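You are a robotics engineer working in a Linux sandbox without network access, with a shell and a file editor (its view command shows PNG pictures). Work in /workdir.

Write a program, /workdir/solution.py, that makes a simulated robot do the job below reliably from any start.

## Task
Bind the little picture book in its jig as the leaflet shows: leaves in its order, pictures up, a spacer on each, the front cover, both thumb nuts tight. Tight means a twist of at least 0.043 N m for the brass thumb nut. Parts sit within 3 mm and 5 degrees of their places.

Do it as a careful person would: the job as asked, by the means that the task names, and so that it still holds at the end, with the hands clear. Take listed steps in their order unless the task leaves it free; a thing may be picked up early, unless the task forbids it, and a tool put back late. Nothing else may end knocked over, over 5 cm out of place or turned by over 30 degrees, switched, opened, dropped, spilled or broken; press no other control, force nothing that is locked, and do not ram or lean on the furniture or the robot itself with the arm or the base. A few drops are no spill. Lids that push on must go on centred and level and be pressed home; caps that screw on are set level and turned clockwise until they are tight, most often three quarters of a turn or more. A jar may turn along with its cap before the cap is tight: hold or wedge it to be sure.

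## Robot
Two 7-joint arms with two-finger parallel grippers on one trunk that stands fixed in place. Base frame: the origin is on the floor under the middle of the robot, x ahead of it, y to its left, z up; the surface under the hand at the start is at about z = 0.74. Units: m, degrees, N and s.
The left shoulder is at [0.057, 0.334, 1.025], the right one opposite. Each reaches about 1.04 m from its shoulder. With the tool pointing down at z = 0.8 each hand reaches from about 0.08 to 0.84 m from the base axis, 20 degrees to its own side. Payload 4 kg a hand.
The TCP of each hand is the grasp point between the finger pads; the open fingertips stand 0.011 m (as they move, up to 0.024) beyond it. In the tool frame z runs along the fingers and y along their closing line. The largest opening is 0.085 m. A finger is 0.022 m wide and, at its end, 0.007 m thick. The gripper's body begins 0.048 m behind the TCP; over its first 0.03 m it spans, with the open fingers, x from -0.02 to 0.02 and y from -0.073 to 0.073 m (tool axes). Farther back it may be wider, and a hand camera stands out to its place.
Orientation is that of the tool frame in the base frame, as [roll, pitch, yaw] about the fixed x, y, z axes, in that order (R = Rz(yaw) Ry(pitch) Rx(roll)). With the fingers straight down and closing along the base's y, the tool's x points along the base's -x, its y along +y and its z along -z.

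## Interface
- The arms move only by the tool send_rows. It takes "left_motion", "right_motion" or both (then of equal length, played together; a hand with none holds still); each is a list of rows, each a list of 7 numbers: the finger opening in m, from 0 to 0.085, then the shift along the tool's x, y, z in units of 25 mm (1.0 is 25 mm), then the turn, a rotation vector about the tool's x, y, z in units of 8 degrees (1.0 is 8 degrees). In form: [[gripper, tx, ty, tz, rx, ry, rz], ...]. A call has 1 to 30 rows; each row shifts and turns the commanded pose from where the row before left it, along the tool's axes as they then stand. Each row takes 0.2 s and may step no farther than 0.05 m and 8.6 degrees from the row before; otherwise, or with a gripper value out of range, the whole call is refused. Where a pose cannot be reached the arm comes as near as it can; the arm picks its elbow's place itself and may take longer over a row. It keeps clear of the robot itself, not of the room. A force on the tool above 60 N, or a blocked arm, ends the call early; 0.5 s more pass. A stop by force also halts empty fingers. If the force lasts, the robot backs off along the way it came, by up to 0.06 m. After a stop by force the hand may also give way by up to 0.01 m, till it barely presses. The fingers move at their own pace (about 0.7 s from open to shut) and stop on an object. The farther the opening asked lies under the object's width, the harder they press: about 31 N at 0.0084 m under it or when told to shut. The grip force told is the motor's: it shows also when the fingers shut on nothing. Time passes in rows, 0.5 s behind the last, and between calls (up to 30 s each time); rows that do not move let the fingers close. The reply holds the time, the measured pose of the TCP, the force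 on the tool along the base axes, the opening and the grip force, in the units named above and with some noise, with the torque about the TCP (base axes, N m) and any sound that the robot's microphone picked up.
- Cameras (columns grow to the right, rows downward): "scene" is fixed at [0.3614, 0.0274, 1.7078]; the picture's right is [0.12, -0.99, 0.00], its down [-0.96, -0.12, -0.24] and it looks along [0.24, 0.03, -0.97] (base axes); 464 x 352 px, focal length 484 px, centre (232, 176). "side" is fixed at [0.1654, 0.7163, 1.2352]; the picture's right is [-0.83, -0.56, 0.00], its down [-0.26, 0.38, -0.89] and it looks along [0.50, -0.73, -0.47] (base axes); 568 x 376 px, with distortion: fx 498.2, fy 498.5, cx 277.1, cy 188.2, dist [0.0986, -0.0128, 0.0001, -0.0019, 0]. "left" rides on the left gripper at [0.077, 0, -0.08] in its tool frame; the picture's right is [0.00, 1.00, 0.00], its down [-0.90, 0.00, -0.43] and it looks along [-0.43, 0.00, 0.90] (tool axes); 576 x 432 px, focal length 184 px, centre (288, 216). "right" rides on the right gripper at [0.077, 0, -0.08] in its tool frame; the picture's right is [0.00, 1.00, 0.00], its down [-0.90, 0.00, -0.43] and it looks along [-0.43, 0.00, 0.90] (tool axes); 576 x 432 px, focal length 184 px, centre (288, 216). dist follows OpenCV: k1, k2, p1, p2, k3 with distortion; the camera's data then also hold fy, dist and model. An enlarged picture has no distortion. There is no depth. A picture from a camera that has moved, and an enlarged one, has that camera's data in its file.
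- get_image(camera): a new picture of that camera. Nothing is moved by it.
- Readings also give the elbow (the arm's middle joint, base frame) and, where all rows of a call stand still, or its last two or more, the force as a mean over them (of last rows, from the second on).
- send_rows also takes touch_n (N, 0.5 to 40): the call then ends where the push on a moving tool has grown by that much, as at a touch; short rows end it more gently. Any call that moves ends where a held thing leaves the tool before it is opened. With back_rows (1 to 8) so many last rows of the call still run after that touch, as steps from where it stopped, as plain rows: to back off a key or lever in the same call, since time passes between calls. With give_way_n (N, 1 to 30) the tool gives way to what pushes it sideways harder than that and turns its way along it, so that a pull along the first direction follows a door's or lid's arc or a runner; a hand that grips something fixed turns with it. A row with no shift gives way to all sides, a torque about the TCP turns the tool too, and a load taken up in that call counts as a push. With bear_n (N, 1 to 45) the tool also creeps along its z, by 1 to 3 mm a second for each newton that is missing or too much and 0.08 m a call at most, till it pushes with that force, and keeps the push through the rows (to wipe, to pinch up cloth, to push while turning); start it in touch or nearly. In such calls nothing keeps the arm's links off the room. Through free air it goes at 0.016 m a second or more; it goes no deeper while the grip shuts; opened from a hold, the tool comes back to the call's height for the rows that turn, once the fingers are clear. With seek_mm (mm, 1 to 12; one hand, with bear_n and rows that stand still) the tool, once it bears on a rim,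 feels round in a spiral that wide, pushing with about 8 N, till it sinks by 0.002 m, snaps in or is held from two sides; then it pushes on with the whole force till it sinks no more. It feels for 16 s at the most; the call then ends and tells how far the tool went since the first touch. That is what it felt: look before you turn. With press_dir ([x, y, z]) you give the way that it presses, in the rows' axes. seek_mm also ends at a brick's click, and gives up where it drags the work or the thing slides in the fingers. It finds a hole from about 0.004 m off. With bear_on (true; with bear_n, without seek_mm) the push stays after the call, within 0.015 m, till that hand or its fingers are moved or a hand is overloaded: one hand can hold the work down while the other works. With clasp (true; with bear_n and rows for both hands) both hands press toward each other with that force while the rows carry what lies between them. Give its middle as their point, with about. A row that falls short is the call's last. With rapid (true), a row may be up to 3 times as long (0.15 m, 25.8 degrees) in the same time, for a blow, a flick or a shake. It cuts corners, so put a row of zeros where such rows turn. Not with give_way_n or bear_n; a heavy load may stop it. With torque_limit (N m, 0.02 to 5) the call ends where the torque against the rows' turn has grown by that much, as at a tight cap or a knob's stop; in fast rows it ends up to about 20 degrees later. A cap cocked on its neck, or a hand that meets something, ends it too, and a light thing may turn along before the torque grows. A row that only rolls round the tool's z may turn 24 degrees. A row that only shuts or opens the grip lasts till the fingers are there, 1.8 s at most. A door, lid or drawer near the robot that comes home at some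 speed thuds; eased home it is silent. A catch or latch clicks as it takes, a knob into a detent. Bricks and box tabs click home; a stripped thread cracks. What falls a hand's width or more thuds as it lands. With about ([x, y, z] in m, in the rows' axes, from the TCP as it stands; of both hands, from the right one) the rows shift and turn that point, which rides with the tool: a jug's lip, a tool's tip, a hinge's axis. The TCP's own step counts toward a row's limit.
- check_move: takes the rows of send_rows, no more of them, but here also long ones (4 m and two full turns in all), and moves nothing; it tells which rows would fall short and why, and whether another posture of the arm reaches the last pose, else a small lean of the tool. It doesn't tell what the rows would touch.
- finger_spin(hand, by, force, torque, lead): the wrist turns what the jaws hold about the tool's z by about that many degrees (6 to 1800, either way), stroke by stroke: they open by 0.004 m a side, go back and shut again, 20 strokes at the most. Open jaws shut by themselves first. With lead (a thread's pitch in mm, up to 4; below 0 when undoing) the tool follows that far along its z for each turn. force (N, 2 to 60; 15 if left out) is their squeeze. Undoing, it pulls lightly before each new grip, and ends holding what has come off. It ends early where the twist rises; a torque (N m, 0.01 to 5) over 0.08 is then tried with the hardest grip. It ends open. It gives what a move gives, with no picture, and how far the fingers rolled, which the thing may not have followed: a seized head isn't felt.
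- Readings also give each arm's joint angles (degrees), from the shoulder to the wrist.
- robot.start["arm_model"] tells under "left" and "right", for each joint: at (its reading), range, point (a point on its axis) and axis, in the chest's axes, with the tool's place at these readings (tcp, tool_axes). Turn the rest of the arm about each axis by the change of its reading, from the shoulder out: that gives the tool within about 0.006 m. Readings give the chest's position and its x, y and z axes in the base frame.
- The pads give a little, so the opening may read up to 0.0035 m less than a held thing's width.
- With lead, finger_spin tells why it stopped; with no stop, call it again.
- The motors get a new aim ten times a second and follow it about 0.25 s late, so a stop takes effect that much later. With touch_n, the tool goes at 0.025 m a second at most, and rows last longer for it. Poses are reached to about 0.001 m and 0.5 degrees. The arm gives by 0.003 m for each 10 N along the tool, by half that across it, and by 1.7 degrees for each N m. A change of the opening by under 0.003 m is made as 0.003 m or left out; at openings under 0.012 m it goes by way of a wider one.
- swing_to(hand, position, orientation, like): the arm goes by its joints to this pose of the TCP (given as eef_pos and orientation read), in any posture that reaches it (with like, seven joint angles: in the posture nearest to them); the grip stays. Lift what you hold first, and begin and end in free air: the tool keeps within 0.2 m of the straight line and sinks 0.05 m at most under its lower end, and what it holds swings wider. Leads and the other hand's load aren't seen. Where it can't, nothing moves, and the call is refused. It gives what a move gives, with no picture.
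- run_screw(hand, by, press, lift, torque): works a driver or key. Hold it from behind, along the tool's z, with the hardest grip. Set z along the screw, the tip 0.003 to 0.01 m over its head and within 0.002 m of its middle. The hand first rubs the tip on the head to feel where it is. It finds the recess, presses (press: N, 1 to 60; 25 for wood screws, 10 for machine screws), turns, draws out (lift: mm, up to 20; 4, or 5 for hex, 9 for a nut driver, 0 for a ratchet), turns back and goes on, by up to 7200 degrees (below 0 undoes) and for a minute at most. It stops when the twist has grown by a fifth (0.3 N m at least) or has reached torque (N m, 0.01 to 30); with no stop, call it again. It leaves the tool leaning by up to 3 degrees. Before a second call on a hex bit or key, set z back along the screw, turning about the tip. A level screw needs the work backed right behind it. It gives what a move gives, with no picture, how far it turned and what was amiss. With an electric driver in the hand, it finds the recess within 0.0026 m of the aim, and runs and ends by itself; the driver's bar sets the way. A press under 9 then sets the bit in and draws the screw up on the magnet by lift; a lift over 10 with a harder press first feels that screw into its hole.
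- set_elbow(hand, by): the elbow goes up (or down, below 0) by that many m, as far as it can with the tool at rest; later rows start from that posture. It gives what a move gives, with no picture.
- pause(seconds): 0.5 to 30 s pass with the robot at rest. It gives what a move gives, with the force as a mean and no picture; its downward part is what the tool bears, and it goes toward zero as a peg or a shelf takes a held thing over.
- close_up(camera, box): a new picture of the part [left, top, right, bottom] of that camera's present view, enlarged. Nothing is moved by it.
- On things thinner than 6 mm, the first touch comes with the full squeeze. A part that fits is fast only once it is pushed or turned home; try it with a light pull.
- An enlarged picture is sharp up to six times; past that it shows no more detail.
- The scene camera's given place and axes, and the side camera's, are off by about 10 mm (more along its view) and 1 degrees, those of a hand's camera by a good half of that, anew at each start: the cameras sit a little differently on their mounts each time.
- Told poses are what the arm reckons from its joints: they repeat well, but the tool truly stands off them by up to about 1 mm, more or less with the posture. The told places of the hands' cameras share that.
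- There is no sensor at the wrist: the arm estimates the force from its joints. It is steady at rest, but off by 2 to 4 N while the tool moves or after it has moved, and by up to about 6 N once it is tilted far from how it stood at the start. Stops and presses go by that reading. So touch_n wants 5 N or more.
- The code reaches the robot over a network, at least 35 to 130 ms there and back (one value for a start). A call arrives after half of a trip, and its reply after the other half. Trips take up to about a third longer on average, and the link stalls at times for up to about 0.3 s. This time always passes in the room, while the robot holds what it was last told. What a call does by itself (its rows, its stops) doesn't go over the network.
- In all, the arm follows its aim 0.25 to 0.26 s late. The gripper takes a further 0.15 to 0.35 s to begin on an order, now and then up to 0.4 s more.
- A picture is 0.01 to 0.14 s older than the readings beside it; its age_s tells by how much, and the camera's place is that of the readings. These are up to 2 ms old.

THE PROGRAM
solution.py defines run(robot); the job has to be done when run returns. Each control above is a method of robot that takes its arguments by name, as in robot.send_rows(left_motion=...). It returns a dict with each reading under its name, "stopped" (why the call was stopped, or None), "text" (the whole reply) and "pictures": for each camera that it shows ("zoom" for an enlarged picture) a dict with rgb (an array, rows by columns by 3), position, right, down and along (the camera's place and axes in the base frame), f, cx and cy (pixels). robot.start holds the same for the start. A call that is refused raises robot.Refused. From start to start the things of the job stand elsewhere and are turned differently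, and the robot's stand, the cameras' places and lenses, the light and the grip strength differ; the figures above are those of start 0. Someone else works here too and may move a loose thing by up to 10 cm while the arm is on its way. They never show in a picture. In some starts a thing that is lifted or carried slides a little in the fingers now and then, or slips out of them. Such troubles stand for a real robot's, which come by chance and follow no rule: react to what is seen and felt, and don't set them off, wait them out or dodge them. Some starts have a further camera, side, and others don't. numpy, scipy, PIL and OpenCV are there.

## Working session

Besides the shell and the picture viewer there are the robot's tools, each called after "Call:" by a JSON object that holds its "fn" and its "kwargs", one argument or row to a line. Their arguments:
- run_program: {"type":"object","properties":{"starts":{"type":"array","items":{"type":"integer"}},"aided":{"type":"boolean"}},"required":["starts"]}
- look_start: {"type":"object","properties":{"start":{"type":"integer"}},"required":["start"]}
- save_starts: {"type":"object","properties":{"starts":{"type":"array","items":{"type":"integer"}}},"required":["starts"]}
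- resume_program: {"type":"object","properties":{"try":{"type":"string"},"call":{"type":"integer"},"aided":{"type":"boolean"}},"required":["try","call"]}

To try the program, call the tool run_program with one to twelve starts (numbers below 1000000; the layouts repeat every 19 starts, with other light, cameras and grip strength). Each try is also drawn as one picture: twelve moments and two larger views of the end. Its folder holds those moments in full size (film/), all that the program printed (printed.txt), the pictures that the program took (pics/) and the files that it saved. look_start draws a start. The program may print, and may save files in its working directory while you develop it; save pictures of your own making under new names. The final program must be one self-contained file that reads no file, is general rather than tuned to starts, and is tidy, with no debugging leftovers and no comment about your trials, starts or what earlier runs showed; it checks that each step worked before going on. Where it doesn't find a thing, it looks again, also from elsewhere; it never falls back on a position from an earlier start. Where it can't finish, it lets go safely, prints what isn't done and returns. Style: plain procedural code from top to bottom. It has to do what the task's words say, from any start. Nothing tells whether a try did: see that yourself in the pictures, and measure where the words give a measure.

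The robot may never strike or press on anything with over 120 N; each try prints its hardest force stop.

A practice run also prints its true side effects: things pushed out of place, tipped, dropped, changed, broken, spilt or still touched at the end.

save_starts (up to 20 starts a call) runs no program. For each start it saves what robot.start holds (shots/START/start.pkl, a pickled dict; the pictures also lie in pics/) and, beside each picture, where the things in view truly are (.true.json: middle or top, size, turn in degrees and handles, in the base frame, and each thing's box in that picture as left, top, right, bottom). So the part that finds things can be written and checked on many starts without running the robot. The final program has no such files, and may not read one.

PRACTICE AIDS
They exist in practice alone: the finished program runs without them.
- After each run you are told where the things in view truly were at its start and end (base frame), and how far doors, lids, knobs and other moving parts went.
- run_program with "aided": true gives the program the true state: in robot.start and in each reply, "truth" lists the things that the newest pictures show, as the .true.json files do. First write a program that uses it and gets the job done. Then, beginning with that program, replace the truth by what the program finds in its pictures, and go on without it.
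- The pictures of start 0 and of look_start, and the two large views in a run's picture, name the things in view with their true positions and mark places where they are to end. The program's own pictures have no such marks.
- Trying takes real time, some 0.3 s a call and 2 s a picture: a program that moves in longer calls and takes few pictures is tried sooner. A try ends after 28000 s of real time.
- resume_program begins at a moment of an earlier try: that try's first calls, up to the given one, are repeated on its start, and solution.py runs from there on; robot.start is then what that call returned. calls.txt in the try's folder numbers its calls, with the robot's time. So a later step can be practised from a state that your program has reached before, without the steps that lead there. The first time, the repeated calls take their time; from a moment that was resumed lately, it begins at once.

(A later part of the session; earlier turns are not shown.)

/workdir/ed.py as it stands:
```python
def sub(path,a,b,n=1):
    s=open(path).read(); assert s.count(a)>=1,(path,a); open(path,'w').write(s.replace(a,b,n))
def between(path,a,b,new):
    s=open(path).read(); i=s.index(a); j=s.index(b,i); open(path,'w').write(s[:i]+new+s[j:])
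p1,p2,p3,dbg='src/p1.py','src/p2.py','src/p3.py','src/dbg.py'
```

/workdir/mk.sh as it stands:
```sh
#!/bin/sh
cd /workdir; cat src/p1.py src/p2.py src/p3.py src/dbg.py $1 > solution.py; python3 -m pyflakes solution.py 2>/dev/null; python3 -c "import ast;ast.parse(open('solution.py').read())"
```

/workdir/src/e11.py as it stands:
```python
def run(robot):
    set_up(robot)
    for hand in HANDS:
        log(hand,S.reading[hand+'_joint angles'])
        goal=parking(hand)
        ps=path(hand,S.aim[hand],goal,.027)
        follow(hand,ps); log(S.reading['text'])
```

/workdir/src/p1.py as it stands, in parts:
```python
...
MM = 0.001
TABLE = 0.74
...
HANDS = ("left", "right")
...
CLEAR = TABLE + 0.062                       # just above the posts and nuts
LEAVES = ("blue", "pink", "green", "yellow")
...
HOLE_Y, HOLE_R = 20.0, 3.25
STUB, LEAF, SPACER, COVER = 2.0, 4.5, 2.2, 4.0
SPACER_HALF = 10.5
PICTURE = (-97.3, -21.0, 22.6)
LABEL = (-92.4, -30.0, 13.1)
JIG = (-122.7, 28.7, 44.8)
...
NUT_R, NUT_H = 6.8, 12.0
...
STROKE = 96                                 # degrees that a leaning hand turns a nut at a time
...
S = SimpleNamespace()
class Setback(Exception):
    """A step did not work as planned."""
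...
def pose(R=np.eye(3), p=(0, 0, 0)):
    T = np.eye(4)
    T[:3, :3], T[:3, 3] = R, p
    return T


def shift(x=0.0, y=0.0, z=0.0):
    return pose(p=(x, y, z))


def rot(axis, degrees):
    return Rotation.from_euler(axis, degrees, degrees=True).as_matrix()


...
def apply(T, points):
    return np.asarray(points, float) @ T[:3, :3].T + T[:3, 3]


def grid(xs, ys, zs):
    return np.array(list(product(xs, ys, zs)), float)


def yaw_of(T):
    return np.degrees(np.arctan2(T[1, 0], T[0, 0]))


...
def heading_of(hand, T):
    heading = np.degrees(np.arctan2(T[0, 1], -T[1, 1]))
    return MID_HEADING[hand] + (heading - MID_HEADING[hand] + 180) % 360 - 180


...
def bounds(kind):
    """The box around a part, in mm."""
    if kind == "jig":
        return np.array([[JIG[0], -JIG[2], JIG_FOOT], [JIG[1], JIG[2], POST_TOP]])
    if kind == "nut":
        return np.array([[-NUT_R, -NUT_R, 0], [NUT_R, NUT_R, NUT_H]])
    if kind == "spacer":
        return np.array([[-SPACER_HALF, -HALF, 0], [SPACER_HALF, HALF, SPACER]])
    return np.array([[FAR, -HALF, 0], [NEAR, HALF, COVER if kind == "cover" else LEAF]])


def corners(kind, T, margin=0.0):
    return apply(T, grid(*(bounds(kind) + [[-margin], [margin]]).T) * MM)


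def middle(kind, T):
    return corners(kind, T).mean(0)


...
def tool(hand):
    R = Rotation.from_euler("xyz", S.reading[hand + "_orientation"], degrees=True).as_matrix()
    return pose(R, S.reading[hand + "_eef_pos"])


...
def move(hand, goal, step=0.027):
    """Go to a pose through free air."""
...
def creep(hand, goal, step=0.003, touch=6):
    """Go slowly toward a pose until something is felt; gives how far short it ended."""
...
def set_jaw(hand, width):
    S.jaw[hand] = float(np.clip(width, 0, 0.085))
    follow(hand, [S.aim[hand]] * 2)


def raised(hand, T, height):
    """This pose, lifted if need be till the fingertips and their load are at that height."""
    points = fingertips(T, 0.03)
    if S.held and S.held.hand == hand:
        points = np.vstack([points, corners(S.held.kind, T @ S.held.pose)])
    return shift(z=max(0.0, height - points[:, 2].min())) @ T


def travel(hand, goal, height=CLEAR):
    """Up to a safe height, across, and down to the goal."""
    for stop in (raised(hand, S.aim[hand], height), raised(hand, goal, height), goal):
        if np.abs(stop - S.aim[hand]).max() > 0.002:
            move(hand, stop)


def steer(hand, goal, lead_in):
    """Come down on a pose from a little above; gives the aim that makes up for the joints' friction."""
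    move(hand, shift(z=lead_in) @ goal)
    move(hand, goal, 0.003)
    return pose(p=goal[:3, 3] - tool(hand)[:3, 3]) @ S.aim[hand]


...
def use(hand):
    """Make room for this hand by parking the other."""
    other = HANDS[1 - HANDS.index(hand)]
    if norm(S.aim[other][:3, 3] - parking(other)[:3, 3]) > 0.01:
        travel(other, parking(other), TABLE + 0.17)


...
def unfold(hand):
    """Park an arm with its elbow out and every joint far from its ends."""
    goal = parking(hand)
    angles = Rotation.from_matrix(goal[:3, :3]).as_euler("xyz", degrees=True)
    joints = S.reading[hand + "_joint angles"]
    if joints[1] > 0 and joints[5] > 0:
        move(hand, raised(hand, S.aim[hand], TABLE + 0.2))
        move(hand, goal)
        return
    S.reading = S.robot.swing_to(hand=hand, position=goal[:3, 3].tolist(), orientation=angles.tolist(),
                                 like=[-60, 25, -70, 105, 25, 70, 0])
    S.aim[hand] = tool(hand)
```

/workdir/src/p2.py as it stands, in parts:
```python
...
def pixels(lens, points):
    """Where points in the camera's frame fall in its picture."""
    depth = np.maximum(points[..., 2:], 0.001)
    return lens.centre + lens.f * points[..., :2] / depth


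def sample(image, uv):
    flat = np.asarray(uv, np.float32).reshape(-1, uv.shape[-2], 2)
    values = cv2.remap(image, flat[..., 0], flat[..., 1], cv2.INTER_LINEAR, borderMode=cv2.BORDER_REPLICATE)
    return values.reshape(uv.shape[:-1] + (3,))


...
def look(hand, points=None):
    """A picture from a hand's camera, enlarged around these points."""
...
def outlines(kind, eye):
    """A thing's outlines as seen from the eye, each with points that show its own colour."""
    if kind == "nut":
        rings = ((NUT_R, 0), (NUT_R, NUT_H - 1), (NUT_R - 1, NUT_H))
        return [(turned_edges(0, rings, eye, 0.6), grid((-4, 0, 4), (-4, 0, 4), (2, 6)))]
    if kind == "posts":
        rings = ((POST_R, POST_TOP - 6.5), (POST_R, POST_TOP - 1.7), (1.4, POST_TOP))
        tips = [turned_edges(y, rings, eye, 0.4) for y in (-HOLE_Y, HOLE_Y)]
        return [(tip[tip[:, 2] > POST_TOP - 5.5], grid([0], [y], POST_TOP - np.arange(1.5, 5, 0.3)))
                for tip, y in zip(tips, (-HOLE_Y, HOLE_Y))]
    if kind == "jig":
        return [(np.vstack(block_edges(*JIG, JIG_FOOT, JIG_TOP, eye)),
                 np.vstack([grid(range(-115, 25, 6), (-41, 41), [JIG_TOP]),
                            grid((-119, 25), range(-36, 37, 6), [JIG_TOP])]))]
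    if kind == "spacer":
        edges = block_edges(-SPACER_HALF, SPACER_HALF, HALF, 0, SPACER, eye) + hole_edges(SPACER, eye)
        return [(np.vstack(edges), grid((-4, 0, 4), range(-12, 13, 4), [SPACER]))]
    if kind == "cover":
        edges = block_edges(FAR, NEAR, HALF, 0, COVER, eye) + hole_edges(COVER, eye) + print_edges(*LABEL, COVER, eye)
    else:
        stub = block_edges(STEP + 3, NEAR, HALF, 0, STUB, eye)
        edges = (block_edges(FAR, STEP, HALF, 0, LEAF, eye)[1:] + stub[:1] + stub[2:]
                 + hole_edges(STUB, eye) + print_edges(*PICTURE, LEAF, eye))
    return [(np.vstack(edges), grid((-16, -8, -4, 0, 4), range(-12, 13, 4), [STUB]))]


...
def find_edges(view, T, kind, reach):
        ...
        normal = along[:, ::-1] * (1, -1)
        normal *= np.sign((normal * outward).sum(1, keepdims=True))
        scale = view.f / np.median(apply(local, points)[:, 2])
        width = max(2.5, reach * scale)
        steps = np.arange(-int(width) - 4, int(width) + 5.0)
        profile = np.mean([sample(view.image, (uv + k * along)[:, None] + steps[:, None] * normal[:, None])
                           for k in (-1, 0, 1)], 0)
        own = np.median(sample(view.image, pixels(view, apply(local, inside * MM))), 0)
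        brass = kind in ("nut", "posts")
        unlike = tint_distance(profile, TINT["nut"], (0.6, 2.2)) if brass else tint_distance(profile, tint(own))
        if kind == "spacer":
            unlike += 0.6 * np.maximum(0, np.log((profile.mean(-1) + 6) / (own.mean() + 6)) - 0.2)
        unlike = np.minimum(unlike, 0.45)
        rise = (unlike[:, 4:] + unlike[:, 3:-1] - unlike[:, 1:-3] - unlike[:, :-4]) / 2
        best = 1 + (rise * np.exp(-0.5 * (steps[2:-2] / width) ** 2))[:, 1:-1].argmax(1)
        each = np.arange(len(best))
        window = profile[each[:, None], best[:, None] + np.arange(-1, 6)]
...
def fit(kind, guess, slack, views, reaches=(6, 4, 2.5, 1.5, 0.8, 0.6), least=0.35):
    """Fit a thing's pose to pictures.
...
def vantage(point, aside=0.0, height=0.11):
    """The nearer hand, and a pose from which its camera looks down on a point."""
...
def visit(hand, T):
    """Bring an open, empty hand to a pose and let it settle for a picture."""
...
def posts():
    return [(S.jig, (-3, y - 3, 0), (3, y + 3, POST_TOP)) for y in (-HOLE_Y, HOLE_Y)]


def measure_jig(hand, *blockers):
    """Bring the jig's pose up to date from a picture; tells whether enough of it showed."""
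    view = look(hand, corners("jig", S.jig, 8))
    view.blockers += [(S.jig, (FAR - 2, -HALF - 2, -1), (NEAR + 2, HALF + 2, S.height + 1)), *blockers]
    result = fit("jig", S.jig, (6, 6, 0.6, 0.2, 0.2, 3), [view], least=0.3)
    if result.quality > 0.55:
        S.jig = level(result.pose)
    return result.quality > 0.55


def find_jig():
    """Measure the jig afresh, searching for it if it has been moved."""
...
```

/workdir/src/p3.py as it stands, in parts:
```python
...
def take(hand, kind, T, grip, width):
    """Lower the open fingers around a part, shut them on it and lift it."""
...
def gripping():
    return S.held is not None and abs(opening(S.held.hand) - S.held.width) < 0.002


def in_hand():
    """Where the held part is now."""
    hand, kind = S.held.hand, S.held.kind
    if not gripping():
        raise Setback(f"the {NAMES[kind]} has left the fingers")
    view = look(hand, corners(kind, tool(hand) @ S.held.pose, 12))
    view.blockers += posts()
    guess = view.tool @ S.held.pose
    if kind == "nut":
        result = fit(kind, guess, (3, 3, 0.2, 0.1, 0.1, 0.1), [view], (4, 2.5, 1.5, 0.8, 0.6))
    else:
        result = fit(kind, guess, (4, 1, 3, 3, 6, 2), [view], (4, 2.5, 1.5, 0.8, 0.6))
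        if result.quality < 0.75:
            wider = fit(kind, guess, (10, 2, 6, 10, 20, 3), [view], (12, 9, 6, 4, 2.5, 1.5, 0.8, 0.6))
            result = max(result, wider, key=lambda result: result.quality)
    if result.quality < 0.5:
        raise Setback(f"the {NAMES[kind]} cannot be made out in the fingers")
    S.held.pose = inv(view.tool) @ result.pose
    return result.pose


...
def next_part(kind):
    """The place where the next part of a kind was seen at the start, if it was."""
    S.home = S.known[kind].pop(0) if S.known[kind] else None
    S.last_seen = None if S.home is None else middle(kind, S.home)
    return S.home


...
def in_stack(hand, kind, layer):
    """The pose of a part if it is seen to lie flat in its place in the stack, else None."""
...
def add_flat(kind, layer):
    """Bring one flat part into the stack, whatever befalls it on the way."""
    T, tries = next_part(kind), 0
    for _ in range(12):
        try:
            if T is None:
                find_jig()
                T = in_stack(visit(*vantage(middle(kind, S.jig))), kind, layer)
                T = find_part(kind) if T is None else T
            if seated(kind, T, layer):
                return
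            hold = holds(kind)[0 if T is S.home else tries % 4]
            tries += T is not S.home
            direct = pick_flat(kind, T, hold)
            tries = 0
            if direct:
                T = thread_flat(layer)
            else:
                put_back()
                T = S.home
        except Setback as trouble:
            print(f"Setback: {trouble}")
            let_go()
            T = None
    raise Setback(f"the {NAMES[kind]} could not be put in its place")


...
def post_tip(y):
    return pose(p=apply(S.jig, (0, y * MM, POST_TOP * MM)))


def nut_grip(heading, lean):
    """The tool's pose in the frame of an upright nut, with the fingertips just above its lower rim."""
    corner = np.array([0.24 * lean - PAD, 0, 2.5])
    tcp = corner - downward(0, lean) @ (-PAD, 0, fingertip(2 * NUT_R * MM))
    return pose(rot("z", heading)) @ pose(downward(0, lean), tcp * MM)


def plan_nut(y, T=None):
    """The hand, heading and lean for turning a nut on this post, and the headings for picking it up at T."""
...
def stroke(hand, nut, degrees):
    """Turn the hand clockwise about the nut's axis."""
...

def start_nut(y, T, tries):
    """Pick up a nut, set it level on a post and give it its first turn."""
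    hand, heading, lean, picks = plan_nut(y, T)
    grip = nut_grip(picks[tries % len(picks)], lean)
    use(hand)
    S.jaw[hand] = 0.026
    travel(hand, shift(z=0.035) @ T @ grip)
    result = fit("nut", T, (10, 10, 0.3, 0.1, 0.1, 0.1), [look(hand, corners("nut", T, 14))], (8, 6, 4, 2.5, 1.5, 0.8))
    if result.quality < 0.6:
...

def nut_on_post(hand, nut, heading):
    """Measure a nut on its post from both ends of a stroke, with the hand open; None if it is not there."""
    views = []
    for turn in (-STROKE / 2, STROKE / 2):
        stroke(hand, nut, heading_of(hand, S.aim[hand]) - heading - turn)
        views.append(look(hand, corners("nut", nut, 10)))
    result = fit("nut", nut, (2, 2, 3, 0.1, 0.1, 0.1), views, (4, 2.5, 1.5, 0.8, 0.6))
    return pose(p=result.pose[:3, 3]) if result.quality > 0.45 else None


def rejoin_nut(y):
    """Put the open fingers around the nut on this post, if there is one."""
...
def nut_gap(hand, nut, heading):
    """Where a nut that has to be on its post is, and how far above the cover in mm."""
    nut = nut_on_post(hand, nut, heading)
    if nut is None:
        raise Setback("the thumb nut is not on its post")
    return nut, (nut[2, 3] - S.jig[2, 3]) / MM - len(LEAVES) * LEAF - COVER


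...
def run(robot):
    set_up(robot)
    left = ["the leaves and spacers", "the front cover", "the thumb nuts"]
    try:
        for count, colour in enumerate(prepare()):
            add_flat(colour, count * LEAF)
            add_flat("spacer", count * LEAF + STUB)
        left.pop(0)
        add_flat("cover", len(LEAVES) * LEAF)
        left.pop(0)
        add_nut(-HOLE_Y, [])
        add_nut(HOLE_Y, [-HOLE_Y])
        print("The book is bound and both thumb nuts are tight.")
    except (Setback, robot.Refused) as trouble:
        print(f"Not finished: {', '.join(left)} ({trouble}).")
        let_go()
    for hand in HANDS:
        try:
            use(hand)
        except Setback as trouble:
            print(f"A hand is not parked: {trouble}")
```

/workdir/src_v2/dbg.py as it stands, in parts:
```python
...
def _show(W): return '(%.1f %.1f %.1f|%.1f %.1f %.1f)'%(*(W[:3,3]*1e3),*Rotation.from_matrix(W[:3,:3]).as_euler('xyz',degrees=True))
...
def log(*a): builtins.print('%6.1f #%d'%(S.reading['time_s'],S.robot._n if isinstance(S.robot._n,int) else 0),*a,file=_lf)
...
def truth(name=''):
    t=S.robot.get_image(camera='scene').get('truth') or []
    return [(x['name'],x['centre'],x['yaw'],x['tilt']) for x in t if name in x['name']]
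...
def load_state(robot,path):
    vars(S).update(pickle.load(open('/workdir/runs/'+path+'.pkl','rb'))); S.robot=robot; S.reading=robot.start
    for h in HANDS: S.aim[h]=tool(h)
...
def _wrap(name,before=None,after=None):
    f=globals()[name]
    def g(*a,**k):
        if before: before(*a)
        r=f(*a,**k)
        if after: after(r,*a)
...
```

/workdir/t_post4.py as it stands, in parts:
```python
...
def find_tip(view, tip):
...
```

```bash
cd /workdir && cat src/dbg.py && cat src/drop.py && cat t_post5.py && cat src/e12.py
```

```text
# ======== debugging tail
import pickle, time, os, builtins
np.set_printoptions(precision=2,suppress=True,linewidth=200)
def _show(W): return '(%.1f %.1f %.1f|%.1f %.1f %.1f)'%(*(W[:3,3]*1e3),*Rotation.from_matrix(W[:3,:3]).as_euler('xyz',degrees=True))
_lf=open('log.txt','w',buffering=1)
def log(*a): builtins.print('%6.1f #%d'%(S.reading['time_s'],S.robot._n if isinstance(S.robot._n,int) else 0),*a,file=_lf)
def print(*a): log('PRINT',*a); builtins.print('#%d'%S.robot._n,*[str(x)[:130] for x in a])
_fit=fit; _cnt=[0]; SAVE=True
def _draw(view,kind,r,txt):
    im=np.clip(view.image,0,255).astype(np.uint8)[:,:,::-1].copy()
    m=find_edges(view,r.pose,kind,.6*MM)
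    if len(m):
        e=misfit(view,r.pose,m); uv=pixels(view,apply(inv(view.camera)@r.pose,m[:,:3]))
        for (u,v),x,g,sc in zip(uv,e,m[:,6],m[:,7]): cv2.circle(im,(int(u*16),int(v*16)),14,(0,255,0) if g and abs(x)<max(.4*MM,1/sc) else (0,0,255),-1,cv2.LINE_AA,4)
    cv2.putText(im,txt,(4,425),0,.45,(0,255,255),1); return im
def _pack(view): return {**{k:v for k,v in vars(view).items() if k not in('image','raw')},'png':cv2.imencode('.jpg',np.clip(view.raw,0,255).astype(np.uint8),[1,97,cv2.IMWRITE_JPEG_SAMPLING_FACTOR,cv2.IMWRITE_JPEG_SAMPLING_FACTOR_444])[1],'gain':S.lens[view.hand].gain}
import sys
def fit(kind,guess,slack,views,*a,**k):
    r=_fit(kind,guess,slack,views,*a,**k); _cnt[0]+=1
    log('fit%03d'%_cnt[0],sys._getframe(1).f_code.co_name,kind,'q %.2f n %d'%(r.quality,len(r.edges)),_show(r.pose),'d',_show(inv(guess)@r.pose),*(['jig:',_show(inv(S.jig)@r.pose)] if hasattr(S,'jig') and norm((S.jig-r.pose)[:2,3])<.03 and kind!='jig' else []))
    if SAVE:
        os.makedirs('fits',exist_ok=True); cv2.imwrite('fits/%03d.jpg'%_cnt[0],_draw(views[-1],kind,r,'%s %.2f'%(kind,r.quality)))
        pickle.dump(([_pack(v) for v in views],kind,guess,slack,a,r.pose),open('fits/%03d.pkl'%_cnt[0],'wb'))
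    return r
_look=look; _last=[None]; _cp=camera_pose
def camera_pose(p):
    _last[0]=p['rgb']; return _cp(p)
def look(hand,*a,**k):
    v=_look(hand,*a,**k); v.raw=_last[0]; v.hand=hand; v.n=S.robot._n
    if not a and SAVE: os.makedirs('fits',exist_ok=True); pickle.dump(_pack(v),open('fits/wide%03d.pkl'%v.n,'wb')); log('wide%03d'%v.n)
    return v
def _sound():
    for k,v in S.reading.items():
        if ('sound' in k or 'hear' in k or 'micro' in k) and v: log('SOUND',k,v); builtins.print('#%d SOUND'%S.robot._n,v)
_follow=follow; VERB=True
def follow(hand,poses,**o):
    s=_follow(hand,poses,**o); r=S.reading; _sound()
    if VERB and poses: log('  mv',hand[0],len(poses),_show(tool(hand)),'err',(tool(hand)-poses[-1])[:3,3]*1e3,'F',r[hand+'_ft_force'],'w',r[hand+'_grip_width'],r[hand+'_gripper_force'],o or '',(s or '')[:90])
    return s
def truth(name=''):
    t=S.robot.get_image(camera='scene').get('truth') or []
    return [(x['name'],x['centre'],x['yaw'],x['tilt']) for x in t if name in x['name']]
def save_state(name='state'):
    pickle.dump({k:v for k,v in vars(S).items() if k not in('robot','reading')},open('%s.pkl'%name,'wb')); log('STATE',name)
def load_state(robot,path):
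    vars(S).update(pickle.load(open('/workdir/runs/'+path+'.pkl','rb'))); S.robot=robot; S.reading=robot.start
    for h in HANDS: S.aim[h]=tool(h)
def side(p,r=.05,cam='side'):
    pic=S.robot.get_image(camera=cam); log('   TRUTH',[(x['name'][:10],x['centre'],x['yaw'],x['tilt']) for x in pic.get('truth') or [] if norm(np.subtract(x['centre'],p))<.075])
    pic=pic['pictures'][cam]; q=apply(inv(camera_pose(pic)),p); u,v=pic['cx']+pic['f']*q[0]/q[2],pic['cy']+pic['f']*q[1]/q[2]; w=pic['f']*r/q[2]
    z=S.robot.close_up(camera=cam,box=[int(u-w*1.5),int(v-w),int(u+w*1.5),int(v+w)])['pictures']['zoom']
    _cnt[0]+=1; os.makedirs('fits',exist_ok=True); cv2.imwrite('fits/%03d_side.jpg'%_cnt[0],z['rgb'][:,:,::-1])
def _wrap(name,before=None,after=None):
    f=globals()[name]
    def g(*a,**k):
        if before: before(*a)
        r=f(*a,**k)
        if after: after(r,*a)
        return r
    globals()[name]=g
_step=[0]
def _st(*a): save_state('s%d'%_step[0]); log('STEP',*a); _step[0]+=1
_wrap('add_flat',_st); _wrap('add_nut',_st)
_wrap('let_go',lambda: save_state('e%d'%S.robot._n))
_wrap('plan_flat',None,lambda r,*a: log('PLAN',a[0],a[2],r[0],_show(r[2]),r[3]))
_wrap('plan_nut',None,lambda r,*a: log('PLAN nut',r))
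_wrap('nut_on_post',lambda *a: None,lambda r,*a: log('NUT gap',None if r is None else '%.2f'%((r[2,3]-S.jig[2,3])/MM-22)))
_sj=set_jaw
def set_jaw(hand,w):
    if 'fingers rolled' in S.reading: log('SPIN',S.reading['fingers rolled'],S.reading['strokes'],S.reading['stopped']); _sound()
    _sj(hand,w)

# ---- harness: drop carried parts on purpose
import random
DROP_KINDS=None; DROP_P=1.0
_f2=follow; _drop=SimpleNamespace(at=None,rng=None,left=0)
def _arm(kind,*a):
    if _drop.rng is None: _drop.rng=random.Random(int(1e4*S.robot.start['right_eef_pos'][0])+SEED)
    k=kind if isinstance(kind,str) else 'nut'
    _drop.left=DROPS.get(k,DROPS.get('leaf',0) if k in LEAVES else 0)
    _drop.at=None
def follow(hand,poses,**o):
    if S.held and S.held.hand==hand and _drop.left>0 and not o and gripping() and len(poses)>3 and norm((poses[-1]-poses[0])[:2,3])>.04 and sys._getframe(3).f_code.co_name in('thread_flat','start_nut'):
        k=_drop.rng.randint(1,len(poses)); _drop.left-=1
        _f2(hand,poses[:k]) if False else None
        chain=[S.aim[hand]]+poses; rows=[]
        for i,(a,b) in enumerate(zip(chain,chain[1:])):
            d=inv(a)@b
            rows.append([float(v) for v in (S.jaw[hand]+(.012 if i>=k-3 else 0),*(d[:3,3]/.025),*(Rotation.from_matrix(d[:3,:3]).as_rotvec(degrees=True)/8))])
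        S.reading=S.robot.send_rows(**{hand+'_motion':rows[:k+1]}); S.aim[hand]=tool(hand)
        _f2(hand,[S.aim[hand]]*2)
        log('DROPPED',S.held.kind,k,len(poses),_show(tool(hand)@S.held.pose))
        w={'nut':'nut','cover':'front'}.get(S.held.kind,S.held.kind)
        log('TRUTH',[t for t in truth(w) if 'pen' not in t[0] and 'tape' not in t[0] and 'rest' not in t[0]])
        return 'the held thing left the tool (harness)'
    return _f2(hand,poses,**o)
_wrap('add_flat',_arm); _wrap('add_nut',_arm)
SEED=0; DROPS={'leaf':1,'spacer':1,'cover':1,'nut':1}
exec(open('/workdir/off.py').read())
import re
angles = np.arange(24) * np.pi / 12
ring = np.stack([np.cos(angles), np.sin(angles), 0 * angles], 1)
places = grid(*[np.arange(-2.5, 2.51, 0.1)] * 2, [0])
D=[]
for r in sorted(glob.glob('runs/02[1-4]*')):
    if not os.path.exists(r+'/log.txt'): continue
    L=open(r+'/log.txt').read()
    for n,m in enumerate(list(re.finditer(r'fit(\d+) start_nut posts',L))[:3]):
        k=int(m[1]); views,kind,guess,slack,a,res=loadfit(r[5:],k); v=views[0]
        ys=[y for y in (-20,20) if norm((apply(guess,(0,y*MM,0))-v.tool[:3,3])[:2])<.025]
        D.append((k,v,guess@shift(0,ys[0]*MM,POST_TOP*MM)))
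for ri,ro,cap,w in ((1.15,1.7,.3,1),(1.15,1.7,.2,1),(1.1,1.7,.3,2),(1.15,1.65,.15,1),(1.1,1.7,.2,2)):
  print(ri,ro,cap,w)
  o=[]
  for k,view,tip in D:
    core, inside, outside = (
        np.log(6 + sample(view.image, pixels(view, apply(inv(view.camera) @ tip, (places[:, None] + r * ring) * MM))))
        for r in (0.5, ri, ro))
    colour = core.mean(1, keepdims=True)
    rim,spots=(np.minimum(norm(c - colour, axis=2),cap).mean(1)/cap for c in (outside,inside))
    score=rim-w*spots
    p=places[score.argmax()]
    o.append('%d(%.1f %.1f) %.2f/%.2f'%(k,p[0],p[1],score.max(), score[norm(places-p,axis=1)>0.8].max()))
  print('  '.join(o))

def seek(hand,mm=3):
    down=(-tool(hand)[2,:3]).tolist()
    S.reading=S.robot.send_rows(**{hand+'_motion':[[S.jaw[hand],0,0,0,0,0,0]]},bear_n=8,seek_mm=mm,press_dir=down)
    S.aim[hand]=tool(hand)
    log('SEEK',_show(tool(hand)),S.reading['stopped'],[ (k,v) for k,v in S.reading.items() if not k.startswith(('left_','right_','chest')) and k not in('pictures','text','truth')],S.reading[hand+'_ft_force'])
    log([l for l in S.reading['text'].splitlines() if not l.startswith(('left_','right_','chest'))])
    log('TRUTH',truth('nut'),truth('cover'),truth('jig'))
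def trial(y,off):
    T=next_part('nut')
    if T is None: T=pose(p=(.480,-.074,.74))
    T[2,3]=TABLE
    hand, heading, lean, picks = plan_nut(y, T)
    grip = nut_grip(picks[0], lean)
    use(hand)
    S.jaw[hand] = 0.026
    travel(hand, shift(z=0.035) @ T @ grip)
    result = fit("nut", T, (10, 10, 0.3, 0.1, 0.1, 0.1), [look(hand, corners("nut", T, 14))], (8, 6, 4, 2.5, 1.5, 0.8))
    take(hand, "nut", result.pose, grip, 2 * NUT_R * MM)
    in_hand()
    first = heading + STROKE / 2
    turn = pose(rot("z", first - heading_of(hand, S.aim[hand]) + yaw_of(S.aim[hand] @ S.held.pose)))
    travel(hand, pose(p=rot("z", first) @ (-0.012, 0, 0.014)) @ post_tip(y) @ turn @ inv(S.held.pose))
    nut = in_hand(); measure_jig(hand,(nut,*bounds('nut')))
    tip=shift(*off)@post_tip(y)
    aim = steer(hand, shift(z=0.002) @ tip @ turn @ inv(S.held.pose), 0.008)
    creep(hand, shift(z=-0.008) @ aim, 0.001)
    log('DZ',((tool(hand)@S.held.pose)[2,3]-tip[2,3])/MM)
    log('TRUTH',truth('nut'),truth('cover'),truth('jig'))
    for k in range(2):
        seek(hand)
        log('DZ',((tool(hand)@S.held.pose)[2,3]-tip[2,3])/MM)
    set_jaw(hand,.024); S.held=None
    move(hand, raised(hand, S.aim[hand], CLEAR + 0.01), 0.01)
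    log('TRUTH',truth('nut'),truth('cover'),truth('jig'))
def run(robot):
    load_state(robot,'024_start21/s9')
    trial(-HOLE_Y,(.0012,-.0012))
    trial(HOLE_Y,(-.002,.001))
```

```bash
cd /workdir && cp -r src src_v3 && cat > /tmp/e.py <<'EOF'
exec(open('/workdir/ed.py').read())
# unfold
between(p1,'''    joints = S.reading[hand + "_joint angles"]
    if joints[1] > 0''','''    S.aim[hand] = tool(hand)
''','''    try:
        S.reading = S.robot.swing_to(hand=hand, position=goal[:3, 3].tolist(), orientation=angles.tolist(),
                                     like=[-60, 25, -70, 105, 25, 70, 0])
    except S.robot.Refused:
        travel(hand, goal, TABLE + 0.2)
''')
sub(p3,'''    for hand in HANDS:
        unfold(hand)''','''    for hand in reversed(HANDS):
        unfold(hand)''')
# posts outline out, disc finder in
between(p2,'''    if kind == "posts":''','''    if kind == "jig":
        return [(np.vstack(block''','')
sub(p2,'''        brass = kind in ("nut", "posts")''','''        brass = kind == "nut"''')
sub(p2,'''def measure_jig(hand''','''def find_tip(hand, tip):
    """The exact place of a post's tip, which shows as a plain disc; the book has some play in the jig."""
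    view = look(hand, corners("nut", tip, 10))
    angles = np.arange(24) * np.pi / 12
    ring = np.stack([np.cos(angles), np.sin(angles), 0 * angles], 1)
    places = grid(*[np.arange(-2.5, 2.51, 0.1)] * 2, [0])
    core, inside, outside = (
        np.log(6 + sample(view.image, pixels(view, apply(inv(view.camera) @ tip, (places[:, None] + r * ring) * MM))))
        for r in (0.5, 1.15, 1.7))
    rim, spots = (np.minimum(norm(colours - core.mean(1, keepdims=True), axis=2) / 0.3, 1).mean(1)
                  for colours in (outside, inside))
    return tip @ shift(*places[np.argmax(rim - spots)] * MM) if np.max(rim - spots) > 0.4 else tip


def measure_jig(hand''')
sub(p3,'(3, 3, 0.2, 0.1, 0.1, 0.1)','(3, 3, 0.01, 0.1, 0.1, 0.1)')
between(p3,'def start_nut(','def nut_on_post(','''def pick_nut(hand, T, grip):
    use(hand)
    S.jaw[hand] = 0.026
    travel(hand, shift(z=0.035) @ T @ grip)
    result = fit("nut", T, (10, 10, 0.3, 0.1, 0.1, 0.1), [look(hand, corners("nut", T, 14))], (8, 6, 4, 2.5, 1.5, 0.8))
    if result.quality < 0.6:
        raise Setback("the thumb nut is not where it was")
    if S.home is None or T[2, 3] < TABLE + 0.002:
        S.home = result.pose
    take(hand, "nut", result.pose, grip, 2 * NUT_R * MM)
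    in_hand()


def set_nut(hand, y, heading):
    """Set the held nut level on a post; gives where it then is.

    Its rim is first touched on the post's tip: once it has gone on, it sits clearly lower than that.
    """
    def sight(height):
        travel(hand, pose(p=rot("z", heading) @ (-0.012, 0, 0.014)) @ post_tip(y) @ turn @ inv(S.held.pose))
        if not measure_jig(hand, (in_hand(), *bounds("nut"))):
            raise Setback("the jig is not where it was")
        if norm((S.held.pose - as_picked)[:3, 3]) > 0.002:
            raise Setback("the thumb nut has slid in the fingers")
        return find_tip(hand, pose(p=(*post_tip(y)[:2, 3], height)))

    def lower(tip, aside, above):
        goal = shift(z=above) @ tip @ pose(p=rot("z", heading) @ (*aside, 0) * MM) @ turn @ inv(S.held.pose)
        creep(hand, shift(z=-above - 0.006) @ steer(hand, goal, 0.006), 0.001)
        if not gripping():
            raise Setback("the thumb nut has left the fingers")
        return pose(p=(tool(hand) @ S.held.pose)[:3, 3])

    as_picked = S.held.pose
    turn = pose(rot("z", heading - heading_of(hand, S.aim[hand]) + yaw_of(S.aim[hand] @ as_picked)))
    for aside in ((0, 0), (0, 0), (0.8, 0), (-0.8, 0), (0, 0.8), (0, -0.8)):
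        height = post_tip(y)[2, 3]
        rim = lower(sight(height), (0, 4.4), 0.003)[2, 3]
        if abs(rim - height) > 0.0028:
            continue
        nut = lower(sight(rim), aside, 0.0015)
        if nut[2, 3] < rim - 0.0012:
            return nut
        touching = S.aim[hand]
        move(hand, shift(z=0.006) @ touching, 0.003)
        if in_stack(hand, "cover", STACK) is None:      # the book came up with the nut, so it had gone on
            creep(hand, touching, 0.001)
            return nut
    raise Setback("the thumb nut does not go on the post")


def start_nut(y, T, tries):
    """Pick up a nut, set it on a post and give it its first turn."""
    hand, heading, lean, picks = plan_nut(y, T)
    pick_nut(hand, T, nut_grip(picks[tries % len(picks)], lean))
    nut = set_nut(hand, y, heading + STROKE / 2)
    S.held = None
    S.aim[hand] = shift(z=-0.0005) @ S.aim[hand]
    stroke(hand, nut, STROKE)
    set_jaw(hand, 0.024)
    return hand, heading, lean, nut


''')
sub(p1,'''SPACER_HALF = 10.5
''','''SPACER_HALF = 10.5
STACK = len(LEAVES) * LEAF
''')
sub(p3,'/ MM - len(LEAVES) * LEAF - COVER','/ MM - STACK - COVER')
sub(p3,'add_flat("cover", len(LEAVES) * LEAF)','add_flat("cover", STACK)')
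sub(p3,'''                find_jig()
                started = rejoin_nut(y)''','''                find_jig()
                if in_stack(visit(*vantage(middle("cover", S.jig))), "cover", STACK) is None:
                    raise Setback("the book is not in its place in the jig")
                started = rejoin_nut(y)''')
sub(p3,'''    view.blockers += posts()
    result = fit(kind, place, (2, 2, 8''','''    view.blockers += posts()
    result = fit(kind, place, (2, 2, 8''')
EOF
python3 /tmp/e.py && tail -15 src/p1.py && grep -n "PLAN nut\|NUT gap" runs/024_start21/log.txt runs/024_start34/log.txt | head -40; cat off.py
```

```text
    twist = max(abs(heading_of(hand, T) - MID_HEADING[hand]) for T in stops)
    return twist / 60 + 30 * longest + 600 * max(0.0, longest - 0.705)


def unfold(hand):
    """Park an arm with its elbow out and every joint far from its ends."""
    goal = parking(hand)
    angles = Rotation.from_matrix(goal[:3, :3]).as_euler("xyz", degrees=True)
    try:
        S.reading = S.robot.swing_to(hand=hand, position=goal[:3, 3].tolist(), orientation=angles.tolist(),
                                     like=[-60, 25, -70, 105, 25, 70, 0])
    except S.robot.Refused:
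        travel(hand, goal, TABLE + 0.2)
    S.aim[hand] = tool(hand)

runs/024_start21/log.txt:371: 327.8 #318 PLAN nut ('right', 30, 9, [45, 0, 90, -45, 135, -90])
runs/024_start21/log.txt:403: 362.7 #350 NUT gap 5.11
runs/024_start21/log.txt:437: 432.9 #384 NUT gap 4.37
runs/024_start21/log.txt:471: 503.5 #418 NUT gap 3.12
runs/024_start21/log.txt:505: 574.5 #452 NUT gap 1.66
runs/024_start21/log.txt:539: 645.1 #486 NUT gap 1.12
runs/024_start21/log.txt:558: 683.7 #505 NUT gap 1.03
runs/024_start21/log.txt:565: 688.0 #509 PLAN nut ('left', -50, 0, [-50])
runs/024_start21/log.txt:572: 702.7 #516 NUT gap None
runs/024_start21/log.txt:613: 734.9 #546 PLAN nut ('left', -50, 0, [-45, -90, 0, -135, 45, 90])
runs/024_start21/log.txt:638: 769.4 #571 NUT gap 4.76
runs/024_start21/log.txt:647: 839.5 #580 NUT gap 3.30
runs/024_start21/log.txt:656: 909.1 #589 NUT gap 1.37
runs/024_start21/log.txt:665: 975.2 #598 NUT gap -0.04
runs/024_start34/log.txt:439: 408.9 #377 PLAN nut ('right', 20, 27, [0, 45, -45, 90, -90, 135])
runs/024_start34/log.txt:463: 439.5 #401 NUT gap 6.16
runs/024_start34/log.txt:497: 510.6 #435 NUT gap 5.48
runs/024_start34/log.txt:531: 582.2 #469 NUT gap 3.39
runs/024_start34/log.txt:566: 655.1 #504 NUT gap 3.37
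runs/024_start34/log.txt:600: 728.2 #538 NUT gap 2.01
runs/024_start34/log.txt:624: 776.6 #562 NUT gap 2.21
runs/024_start34/log.txt:628: 777.9 #563 PLAN nut ('right', 30, 18, [45, 0, 90, -45, 135, -90])
runs/024_start34/log.txt:667: 817.6 #598 PLAN nut ('right', 30, 18, [30])
runs/024_start34/log.txt:672: 824.8 #603 NUT gap None
runs/024_start34/log.txt:696: 841.0 #622 PLAN nut ('right', 30, 18, [30])
runs/024_start34/log.txt:701: 848.3 #627 NUT gap None
runs/024_start34/log.txt:725: 864.2 #646 PLAN nut ('right', 30, 18, [30])
runs/024_start34/log.txt:730: 871.5 #651 NUT gap None
runs/024_start34/log.txt:754: 889.2 #670 PLAN nut ('right', 30, 18, [30])
runs/024_start34/log.txt:759: 896.4 #675 NUT gap None
runs/024_start34/log.txt:778: 910.1 #691 PLAN nut ('right', 30, 18, [45, 0, 90, -45, 135, -90])
runs/024_start34/log.txt:851: 982.2 #759 PLAN nut ('right', 30, 18, [30])
runs/024_start34/log.txt:856: 989.4 #764 NUT gap None
runs/024_start34/log.txt:986:1056.6 #846 PLAN nut ('right', 30, 18, [30])
runs/024_start34/log.txt:991:1063.9 #851 NUT gap None
runs/024_start34/log.txt:1121:1132.1 #933 PLAN nut ('right', 30, 18, [30])
runs/024_start34/log.txt:1126:1139.3 #938 NUT gap None
# offline helpers: load the program's sources and replay saved views
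import pickle, json, glob, sys, os
import numpy as np, cv2
from types import SimpleNamespace
exec(''.join(open('/workdir/src/%s.py'%n).read() for n in ('p1','p2','p3')))
np.set_printoptions(precision=2,suppress=True,linewidth=200)
def show(W): return '(%.1f %.1f %.1f|%.1f %.1f %.1f)'%(*(W[:3,3]*1e3),*Rotation.from_matrix(W[:3,:3]).as_euler('xyz',degrees=True))
def unpack(v):
    v=dict(v); rgb=cv2.imdecode(v.pop('png'),1); view=SimpleNamespace(**v); view.raw=rgb
    view.image=cv2.GaussianBlur((rgb*view.gain).astype(np.float32),(0,0),0.7); return view
def loadfit(run,k):
    views,kind,guess,slack,a,res=pickle.load(open('/workdir/runs/%s/fits/%03d.pkl'%(run,k),'rb'))
    return [unpack(v) for v in views],kind,guess,slack,a,res
def loadwide(run,n): return unpack(pickle.load(open('/workdir/runs/%s/fits/wide%03d.pkl'%(run,n),'rb')))
def loadstate(path): vars(S).update(pickle.load(open('/workdir/runs/'+path+'.pkl','rb')))
def draw(view,kind,T,txt=''):
    im=np.clip(view.image,0,255).astype(np.uint8)[:,:,::-1].copy()
    m=find_edges(view,T,kind,.6*MM)
    if len(m):
        e=misfit(view,T,m); uv=pixels(view,apply(inv(view.camera)@T,m[:,:3]))
        for (u,v),x,g,sc in zip(uv,e,m[:,6],m[:,7]): cv2.circle(im,(int(u*16),int(v*16)),14,(0,255,0) if g and abs(x)<max(.4*MM,1/sc) else (0,0,255),-1,cv2.LINE_AA,4)
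    cv2.putText(im,txt,(4,425),0,.45,(0,255,255),1); return im
```

```bash
cd /workdir && cat >> src/dbg.py <<'EOF'
_wrap('find_tip',None,lambda r,*a: log('TIP',(r-a[1])[:3,3]*1e3,'z %.2f'%(a[1][2,3]*1e3)))
_wrap('creep',None,lambda r,*a: S.held and S.held.kind=='nut' and log('NUTZ',_show(tool(a[0])@S.held.pose)))
EOF
cat > src/e13.py <<'EOF'

_ft=find_tip; _k=[0]
def find_tip(hand,tip):
    r=_ft(hand,tip); _k[0]+=1
    return shift(.0011,-.0011)@r if _k[0]==2 else r
def run(robot):
    load_state(robot,'024_start34/s10')
    T=next_part('nut'); T[2,3]=TABLE
    hand,heading,lean,nut=start_nut(HOLE_Y,T,0)
    log('TRUTH',truth('nut'),truth('cover'),truth('jig'))
    log(nut_gap(hand,nut,heading)[1])
    move(hand, raised(hand, S.aim[hand], CLEAR + 0.01), 0.01)
    find_jig()
    log(in_stack(visit(*vantage(middle("cover", S.jig))), "cover", STACK) is None)
EOF
./mk.sh src/e13.py
```

```text
(no output)
```

Call:
{"fn": "resume_program", "kwargs": {
  "try": "runs/024_start34",
  "call": 562,
  "aided": true
}}

```text
start 34: the program ran to its end; ended at 820 s after 41 calls; force stops 0; side effects: none; picture: runs/028_start34/film.png
truly, at the start (base frame, m): blue picture leaf middle [0.678, 0.085, 0.756], turned -11.0 degrees; card spacer middle [0.651, -0.002, 0.755], turned -88.0 degrees; pink picture leaf middle [0.754, -0.284, 0.756], turned 10.0 degrees; card spacer middle [0.653, -0.046, 0.755], turned -88.0 degrees; green picture leaf middle [0.71, 0.242, 0.756], turned -11.0 degrees; card spacer middle [0.654, -0.09, 0.755], turned -88.0 degrees; yellow picture leaf middle [0.694, 0.164, 0.756], turned -11.0 degrees; card spacer middle [0.656, -0.134, 0.755], turned -88.0 degrees; front cover middle [0.74, -0.205, 0.756], turned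 10.0 degrees; brass thumb nut middle [0.592, -0.13, 0.746], turned -169.0 degrees; brass thumb nut middle [0.638, -0.241, 0.746], turned 115.0 degrees; long leaf rest middle [0.694, 0.164, 0.747], turned -101.0 degrees; spacer rest middle [0.653, -0.068, 0.747], turned -88.0 degrees; blue tape gun middle [0.579, 0.439, 0.769], turned 10.0 degrees
truly, at the end (base frame, m): blue picture leaf middle [0.757, -0.062, 0.766], turned -94.0 degrees; card spacer middle [0.761, -0.016, 0.77], turned -93.0 degrees; pink picture leaf middle [0.758, -0.062, 0.77], turned -94.0 degrees; card spacer middle [0.761, -0.015, 0.774], turned -93.0 degrees; green picture leaf middle [0.758, -0.062, 0.775], turned -93.0 degrees; card spacer middle [0.76, -0.015, 0.765], turned -94.0 degrees; yellow picture leaf middle [0.759, -0.062, 0.779], turned -93.0 degrees; card spacer middle [0.761, -0.015, 0.779], turned -93.0 degrees; front cover middle [0.758, -0.062, 0.784], turned -93.0 degrees; brass thumb nut middle [0.741, -0.013, 0.795], turned 126.0 degrees; brass thumb nut middle [0.781, -0.016, 0.791], turned 175.0 degrees; back cover middle [0.757, -0.062, 0.777], turned -95.0 degrees; binding jig middle [0.76, -0.06, 0.751], turned -91.0 degrees; spacer rest middle [0.653, -0.068, 0.747], turned -88.0 degrees; short leaf rest middle [0.747, -0.244, 0.747], turned -80.0 degrees; binding leaflet middle [0.933, -0.022, 0.873], turned -90.0 degrees
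truly, parts that move: brown carton right bottom flap turns from 90 (shut) to 0 (open) degrees: -0 at the start, -0 to -0 on the way, -0 at the end; brown carton back bottom flap turns from 90 (shut) to 0 (open) degrees: 0 at the start, 0 to 0 on the way, 0 at the end; brown carton right wall turns from 90 (shut) to 0 (open) degrees: 2 at the start, 2 to 2 on the way, 2 at the end; brown carton back wall turns from 90 (shut) to 0 (open) degrees: 178 at the start, 178 to 178 on the way, 178 at the end
```

```bash
cd /workdir && cat runs/028_start34/log.txt | cut -c1-260
```

```text
 777.9 #1 PLAN nut ('right', 30, 18, [45, 0, 90, -45, 135, -90])
 781.2 #2   mv r 9 (590.0 -132.7 828.0|-179.8 -18.0 45.2) err [0.93 0.37 0.12] F [-1.2, -0.2, -0.3] w 0.0273 0.1  
 782.8 #3   mv r 1 (589.4 -133.6 804.3|-179.8 -18.0 45.2) err [ 0.33 -0.53  0.16] F [-1.0, 1.3, 0.6] w 0.0273 0.1  
 782.8 #4 fit001 pick_nut nut q 0.93 n 67 (591.8 -129.5 740.0|0.0 0.0 0.0) d (0.1 0.9 0.0|0.0 -0.0 0.0)
 783.7 #5   mv r 1 (590.5 -132.1 792.1|-179.8 -18.0 45.2) err [1.36 0.08 0.95] F [-1.7, -0.4, 0.9] w 0.0273 0.1  
 784.9 #6   mv r 3 (589.5 -132.4 783.3|-179.7 -18.0 45.2) err [ 0.36 -0.22  0.15] F [-1.5, 0.1, 1.5] w 0.0273 0.0  
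 786.5 #7   mv r 5 (589.3 -131.4 769.4|-179.8 -18.0 45.2) err [0.48 0.59 0.39] F [-1.0, -0.4, 1.0] w 0.0273 0.0 {'touch_n': 6} 
 788.2 #8   mv r 2 (588.7 -132.6 769.4|-179.8 -18.0 44.7) err [-0.17 -0.67  0.35] F [-0.5, -0.6, 1.3] w 0.0132 20.0  
 789.4 #9   mv r 3 (589.3 -132.6 789.3|-179.8 -18.0 44.7) err [ 0.45 -0.6   0.22] F [-2.1, 0.6, -0.4] w 0.0132 20.0  
 789.4 #10 fit002 in_hand nut q 0.91 n 23 (591.2 -129.9 759.9|-0.0 0.1 0.0) d (-0.6 -1.0 0.0|0.0 -0.0 -0.0)
 790.5 #11   mv r 2 (589.2 -133.1 830.9|-179.8 -18.0 44.7) err [ 0.3  -1.04 -0.51] F [0.5, 0.5, -2.3] w 0.0132 19.5  
 792.5 #12   mv r 7 (737.0 -26.2 834.0|-179.9 -18.4 78.1) err [0.38 0.78 0.33] F [-1.6, 0.2, -1.1] w 0.0132 19.7  
 792.5 #13 fit003 in_hand nut q 0.83 n 21 (737.2 -22.8 804.7|0.2 -0.3 33.3) d (-0.2 0.0 0.0|0.0 -0.0 -0.0) jig: (-10.8 22.8 43.7|0.2 -0.3 -56.7)
 792.5 #14 fit004 measure_jig jig q 1.00 n 129 (760.3 -13.3 760.9|0.0 -0.0 89.7) d (-1.2 -0.4 -0.1|0.0 -0.0 -0.4)
 792.5 #15 TIP [-0.3  0.8  0. ] z 790.29
 793.8 #16   mv r 1 (735.9 -14.5 829.4|-179.8 -18.0 77.9) err [0.86 0.02 0.73] F [-1.3, -0.5, -0.8] w 0.0132 19.5  
 795.0 #17   mv r 3 (735.0 -14.7 822.6|-179.7 -18.0 77.9) err [-0.04 -0.18 -0.07] F [-1.3, 0.5, 0.1] w 0.0132 19.5  
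 797.2 #18   mv r 9 (735.2 -14.6 820.9|-179.8 -18.0 77.9) err [ 0.12 -0.24  7.16] F [-1.7, 0.6, 0.2] w 0.0132 19.7 {'touch_n': 6} stopped in row 8 (right hand): the force on the tool changed by as much as was asked; the 
 797.2 #18 NUTZ (735.9 -11.5 791.5|0.0 0.0 33.2)
 798.0 #19   mv r 1 (735.6 -14.3 830.7|-179.7 -18.0 78.0) err [ 0.4   0.3  -0.69] F [-1.4, 0.0, -1.5] w 0.0132 19.4  
 799.0 #20   mv r 1 (737.1 -27.8 833.0|-179.8 -18.0 78.0) err [-0.05  0.17 -0.62] F [-1.0, -0.4, 0.6] w 0.0132 20.1  
 799.0 #21 fit005 in_hand nut q 0.79 n 20 (737.7 -24.7 803.7|0.0 0.1 33.3) d (0.0 0.0 0.0|0.0 -0.0 0.0) jig: (-11.6 22.5 42.8|0.0 0.1 -56.4)
 799.0 #22 fit006 measure_jig jig q 1.00 n 130 (760.2 -12.9 760.8|0.0 -0.0 89.7) d (0.4 0.1 -0.1|0.0 -0.0 0.0)
 799.0 #23 TIP [0.2 0.9 0. ] z 791.51
 800.1 #24   mv r 1 (741.1 -16.1 828.5|-179.8 -18.0 77.9) err [ 0.3  -0.03  0.1 ] F [-2.1, -1.1, -0.5] w 0.0132 20.1  
 801.3 #25   mv r 3 (740.9 -16.1 822.3|-179.8 -18.0 77.9) err [ 0.1  -0.03 -0.1 ] F [-1.4, 0.1, 0.5] w 0.0132 19.9  
 803.8 #26   mv r 8 (740.6 -15.4 818.8|-179.7 -18.1 78.0) err [-0.11  0.65  3.81] F [-3.3, -0.7, 2.1] w 0.0132 19.8 {'touch_n': 6} stopped in row 8 (right hand): the force on the tool changed by as much as was asked; the 
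 803.8 #26 NUTZ (741.3 -12.2 789.4|0.1 -0.0 33.3)
 807.6 #27   mv r 16 (738.4 -12.3 818.4|-179.9 -18.0 -17.9) err [ 0.2  -1.08  0.1 ] F [-2.1, -1.6, -0.7] w 0.0132 20.0  
 808.8 #28   mv r 2 (738.8 -12.3 818.7|-179.9 -17.9 -17.9) err [ 0.58 -0.97  0.39] F [-2.0, -0.9, -0.3] w 0.0239 0.1  
 808.8 #31 TRUTH [('brass thumb nut', [0.741, -0.013, 0.795], 126.0, 2), ('brass thumb nut', [0.781, -0.016, 0.791], 175.0, 2)] [('front cover', [0.758, -0.062, 0.784], -93.0, 2), ('back cover', [0.757, -0.062, 0.777], -95.0, 2)] [('binding jig', [0.76, -0.06,
 809.9 #32   mv r 1 (738.7 -12.3 818.6|-179.9 -17.9 -17.9) err [ 0.42 -0.88  0.25] F [-2.0, -0.8, -0.4] w 0.0239 0.1  
 813.8 #34   mv r 16 (740.0 -16.3 818.1|-179.9 -18.2 78.1) err [-0.87 -1.05 -0.27] F [-1.6, 0.8, 0.0] w 0.0239 0.1  
 813.8 #35 fit007 nut_on_post nut q 0.73 n 105 (741.0 -12.7 789.7|0.0 0.0 -0.0) d (-0.3 -0.5 0.3|0.0 0.0 -0.0) jig: (0.0 19.3 28.9|0.0 0.0 -89.7)
 813.8 #35 NUT gap 6.90
 813.8 #35 6.900582559175046
 815.1 #36   mv r 2 (740.5 -16.3 838.2|-179.9 -18.2 78.0) err [-0.29 -0.95  0.26] F [0.5, -0.4, -1.7] w 0.0239 0.1  
 817.7 #37   mv r 10 (703.7 -81.9 876.2|-179.9 -0.2 21.1) err [-0.38 -0.14 -0.78] F [-2.5, -0.8, -0.3] w 0.0853 0.0  
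 818.5 #38   mv r 1 (703.9 -82.1 876.5|180.0 -0.2 21.2) err [-0.14 -0.33 -0.4 ] F [-2.5, -0.8, -0.6] w 0.0853 0.1  
 818.5 #39 fit008 measure_jig jig q 1.00 n 238 (760.9 -13.3 761.1|-0.0 0.0 89.5) d (-0.4 -0.6 0.3|-0.0 0.0 -0.2)
 819.4 #40   mv r 1 (704.6 -82.9 873.0|180.0 -0.2 21.2) err [ 0.03 -0.77 -0.13] F [-2.9, -0.4, 0.6] w 0.0853 0.2  
 820.2 #41   mv r 1 (704.5 -82.8 872.9|180.0 -0.2 21.2) err [-0.07 -0.59 -0.22] F [-2.8, -0.5, 0.5] w 0.0853 0.0  
 820.2 #42 fit009 in_stack cover q 0.88 n 246 (760.6 -14.8 778.9|-0.3 2.2 86.9) d (-1.5 0.2 -0.3|-0.3 2.2 -2.6) jig: (-1.5 0.2 17.7|-0.3 2.2 -2.6)
 820.2 #42 True
```

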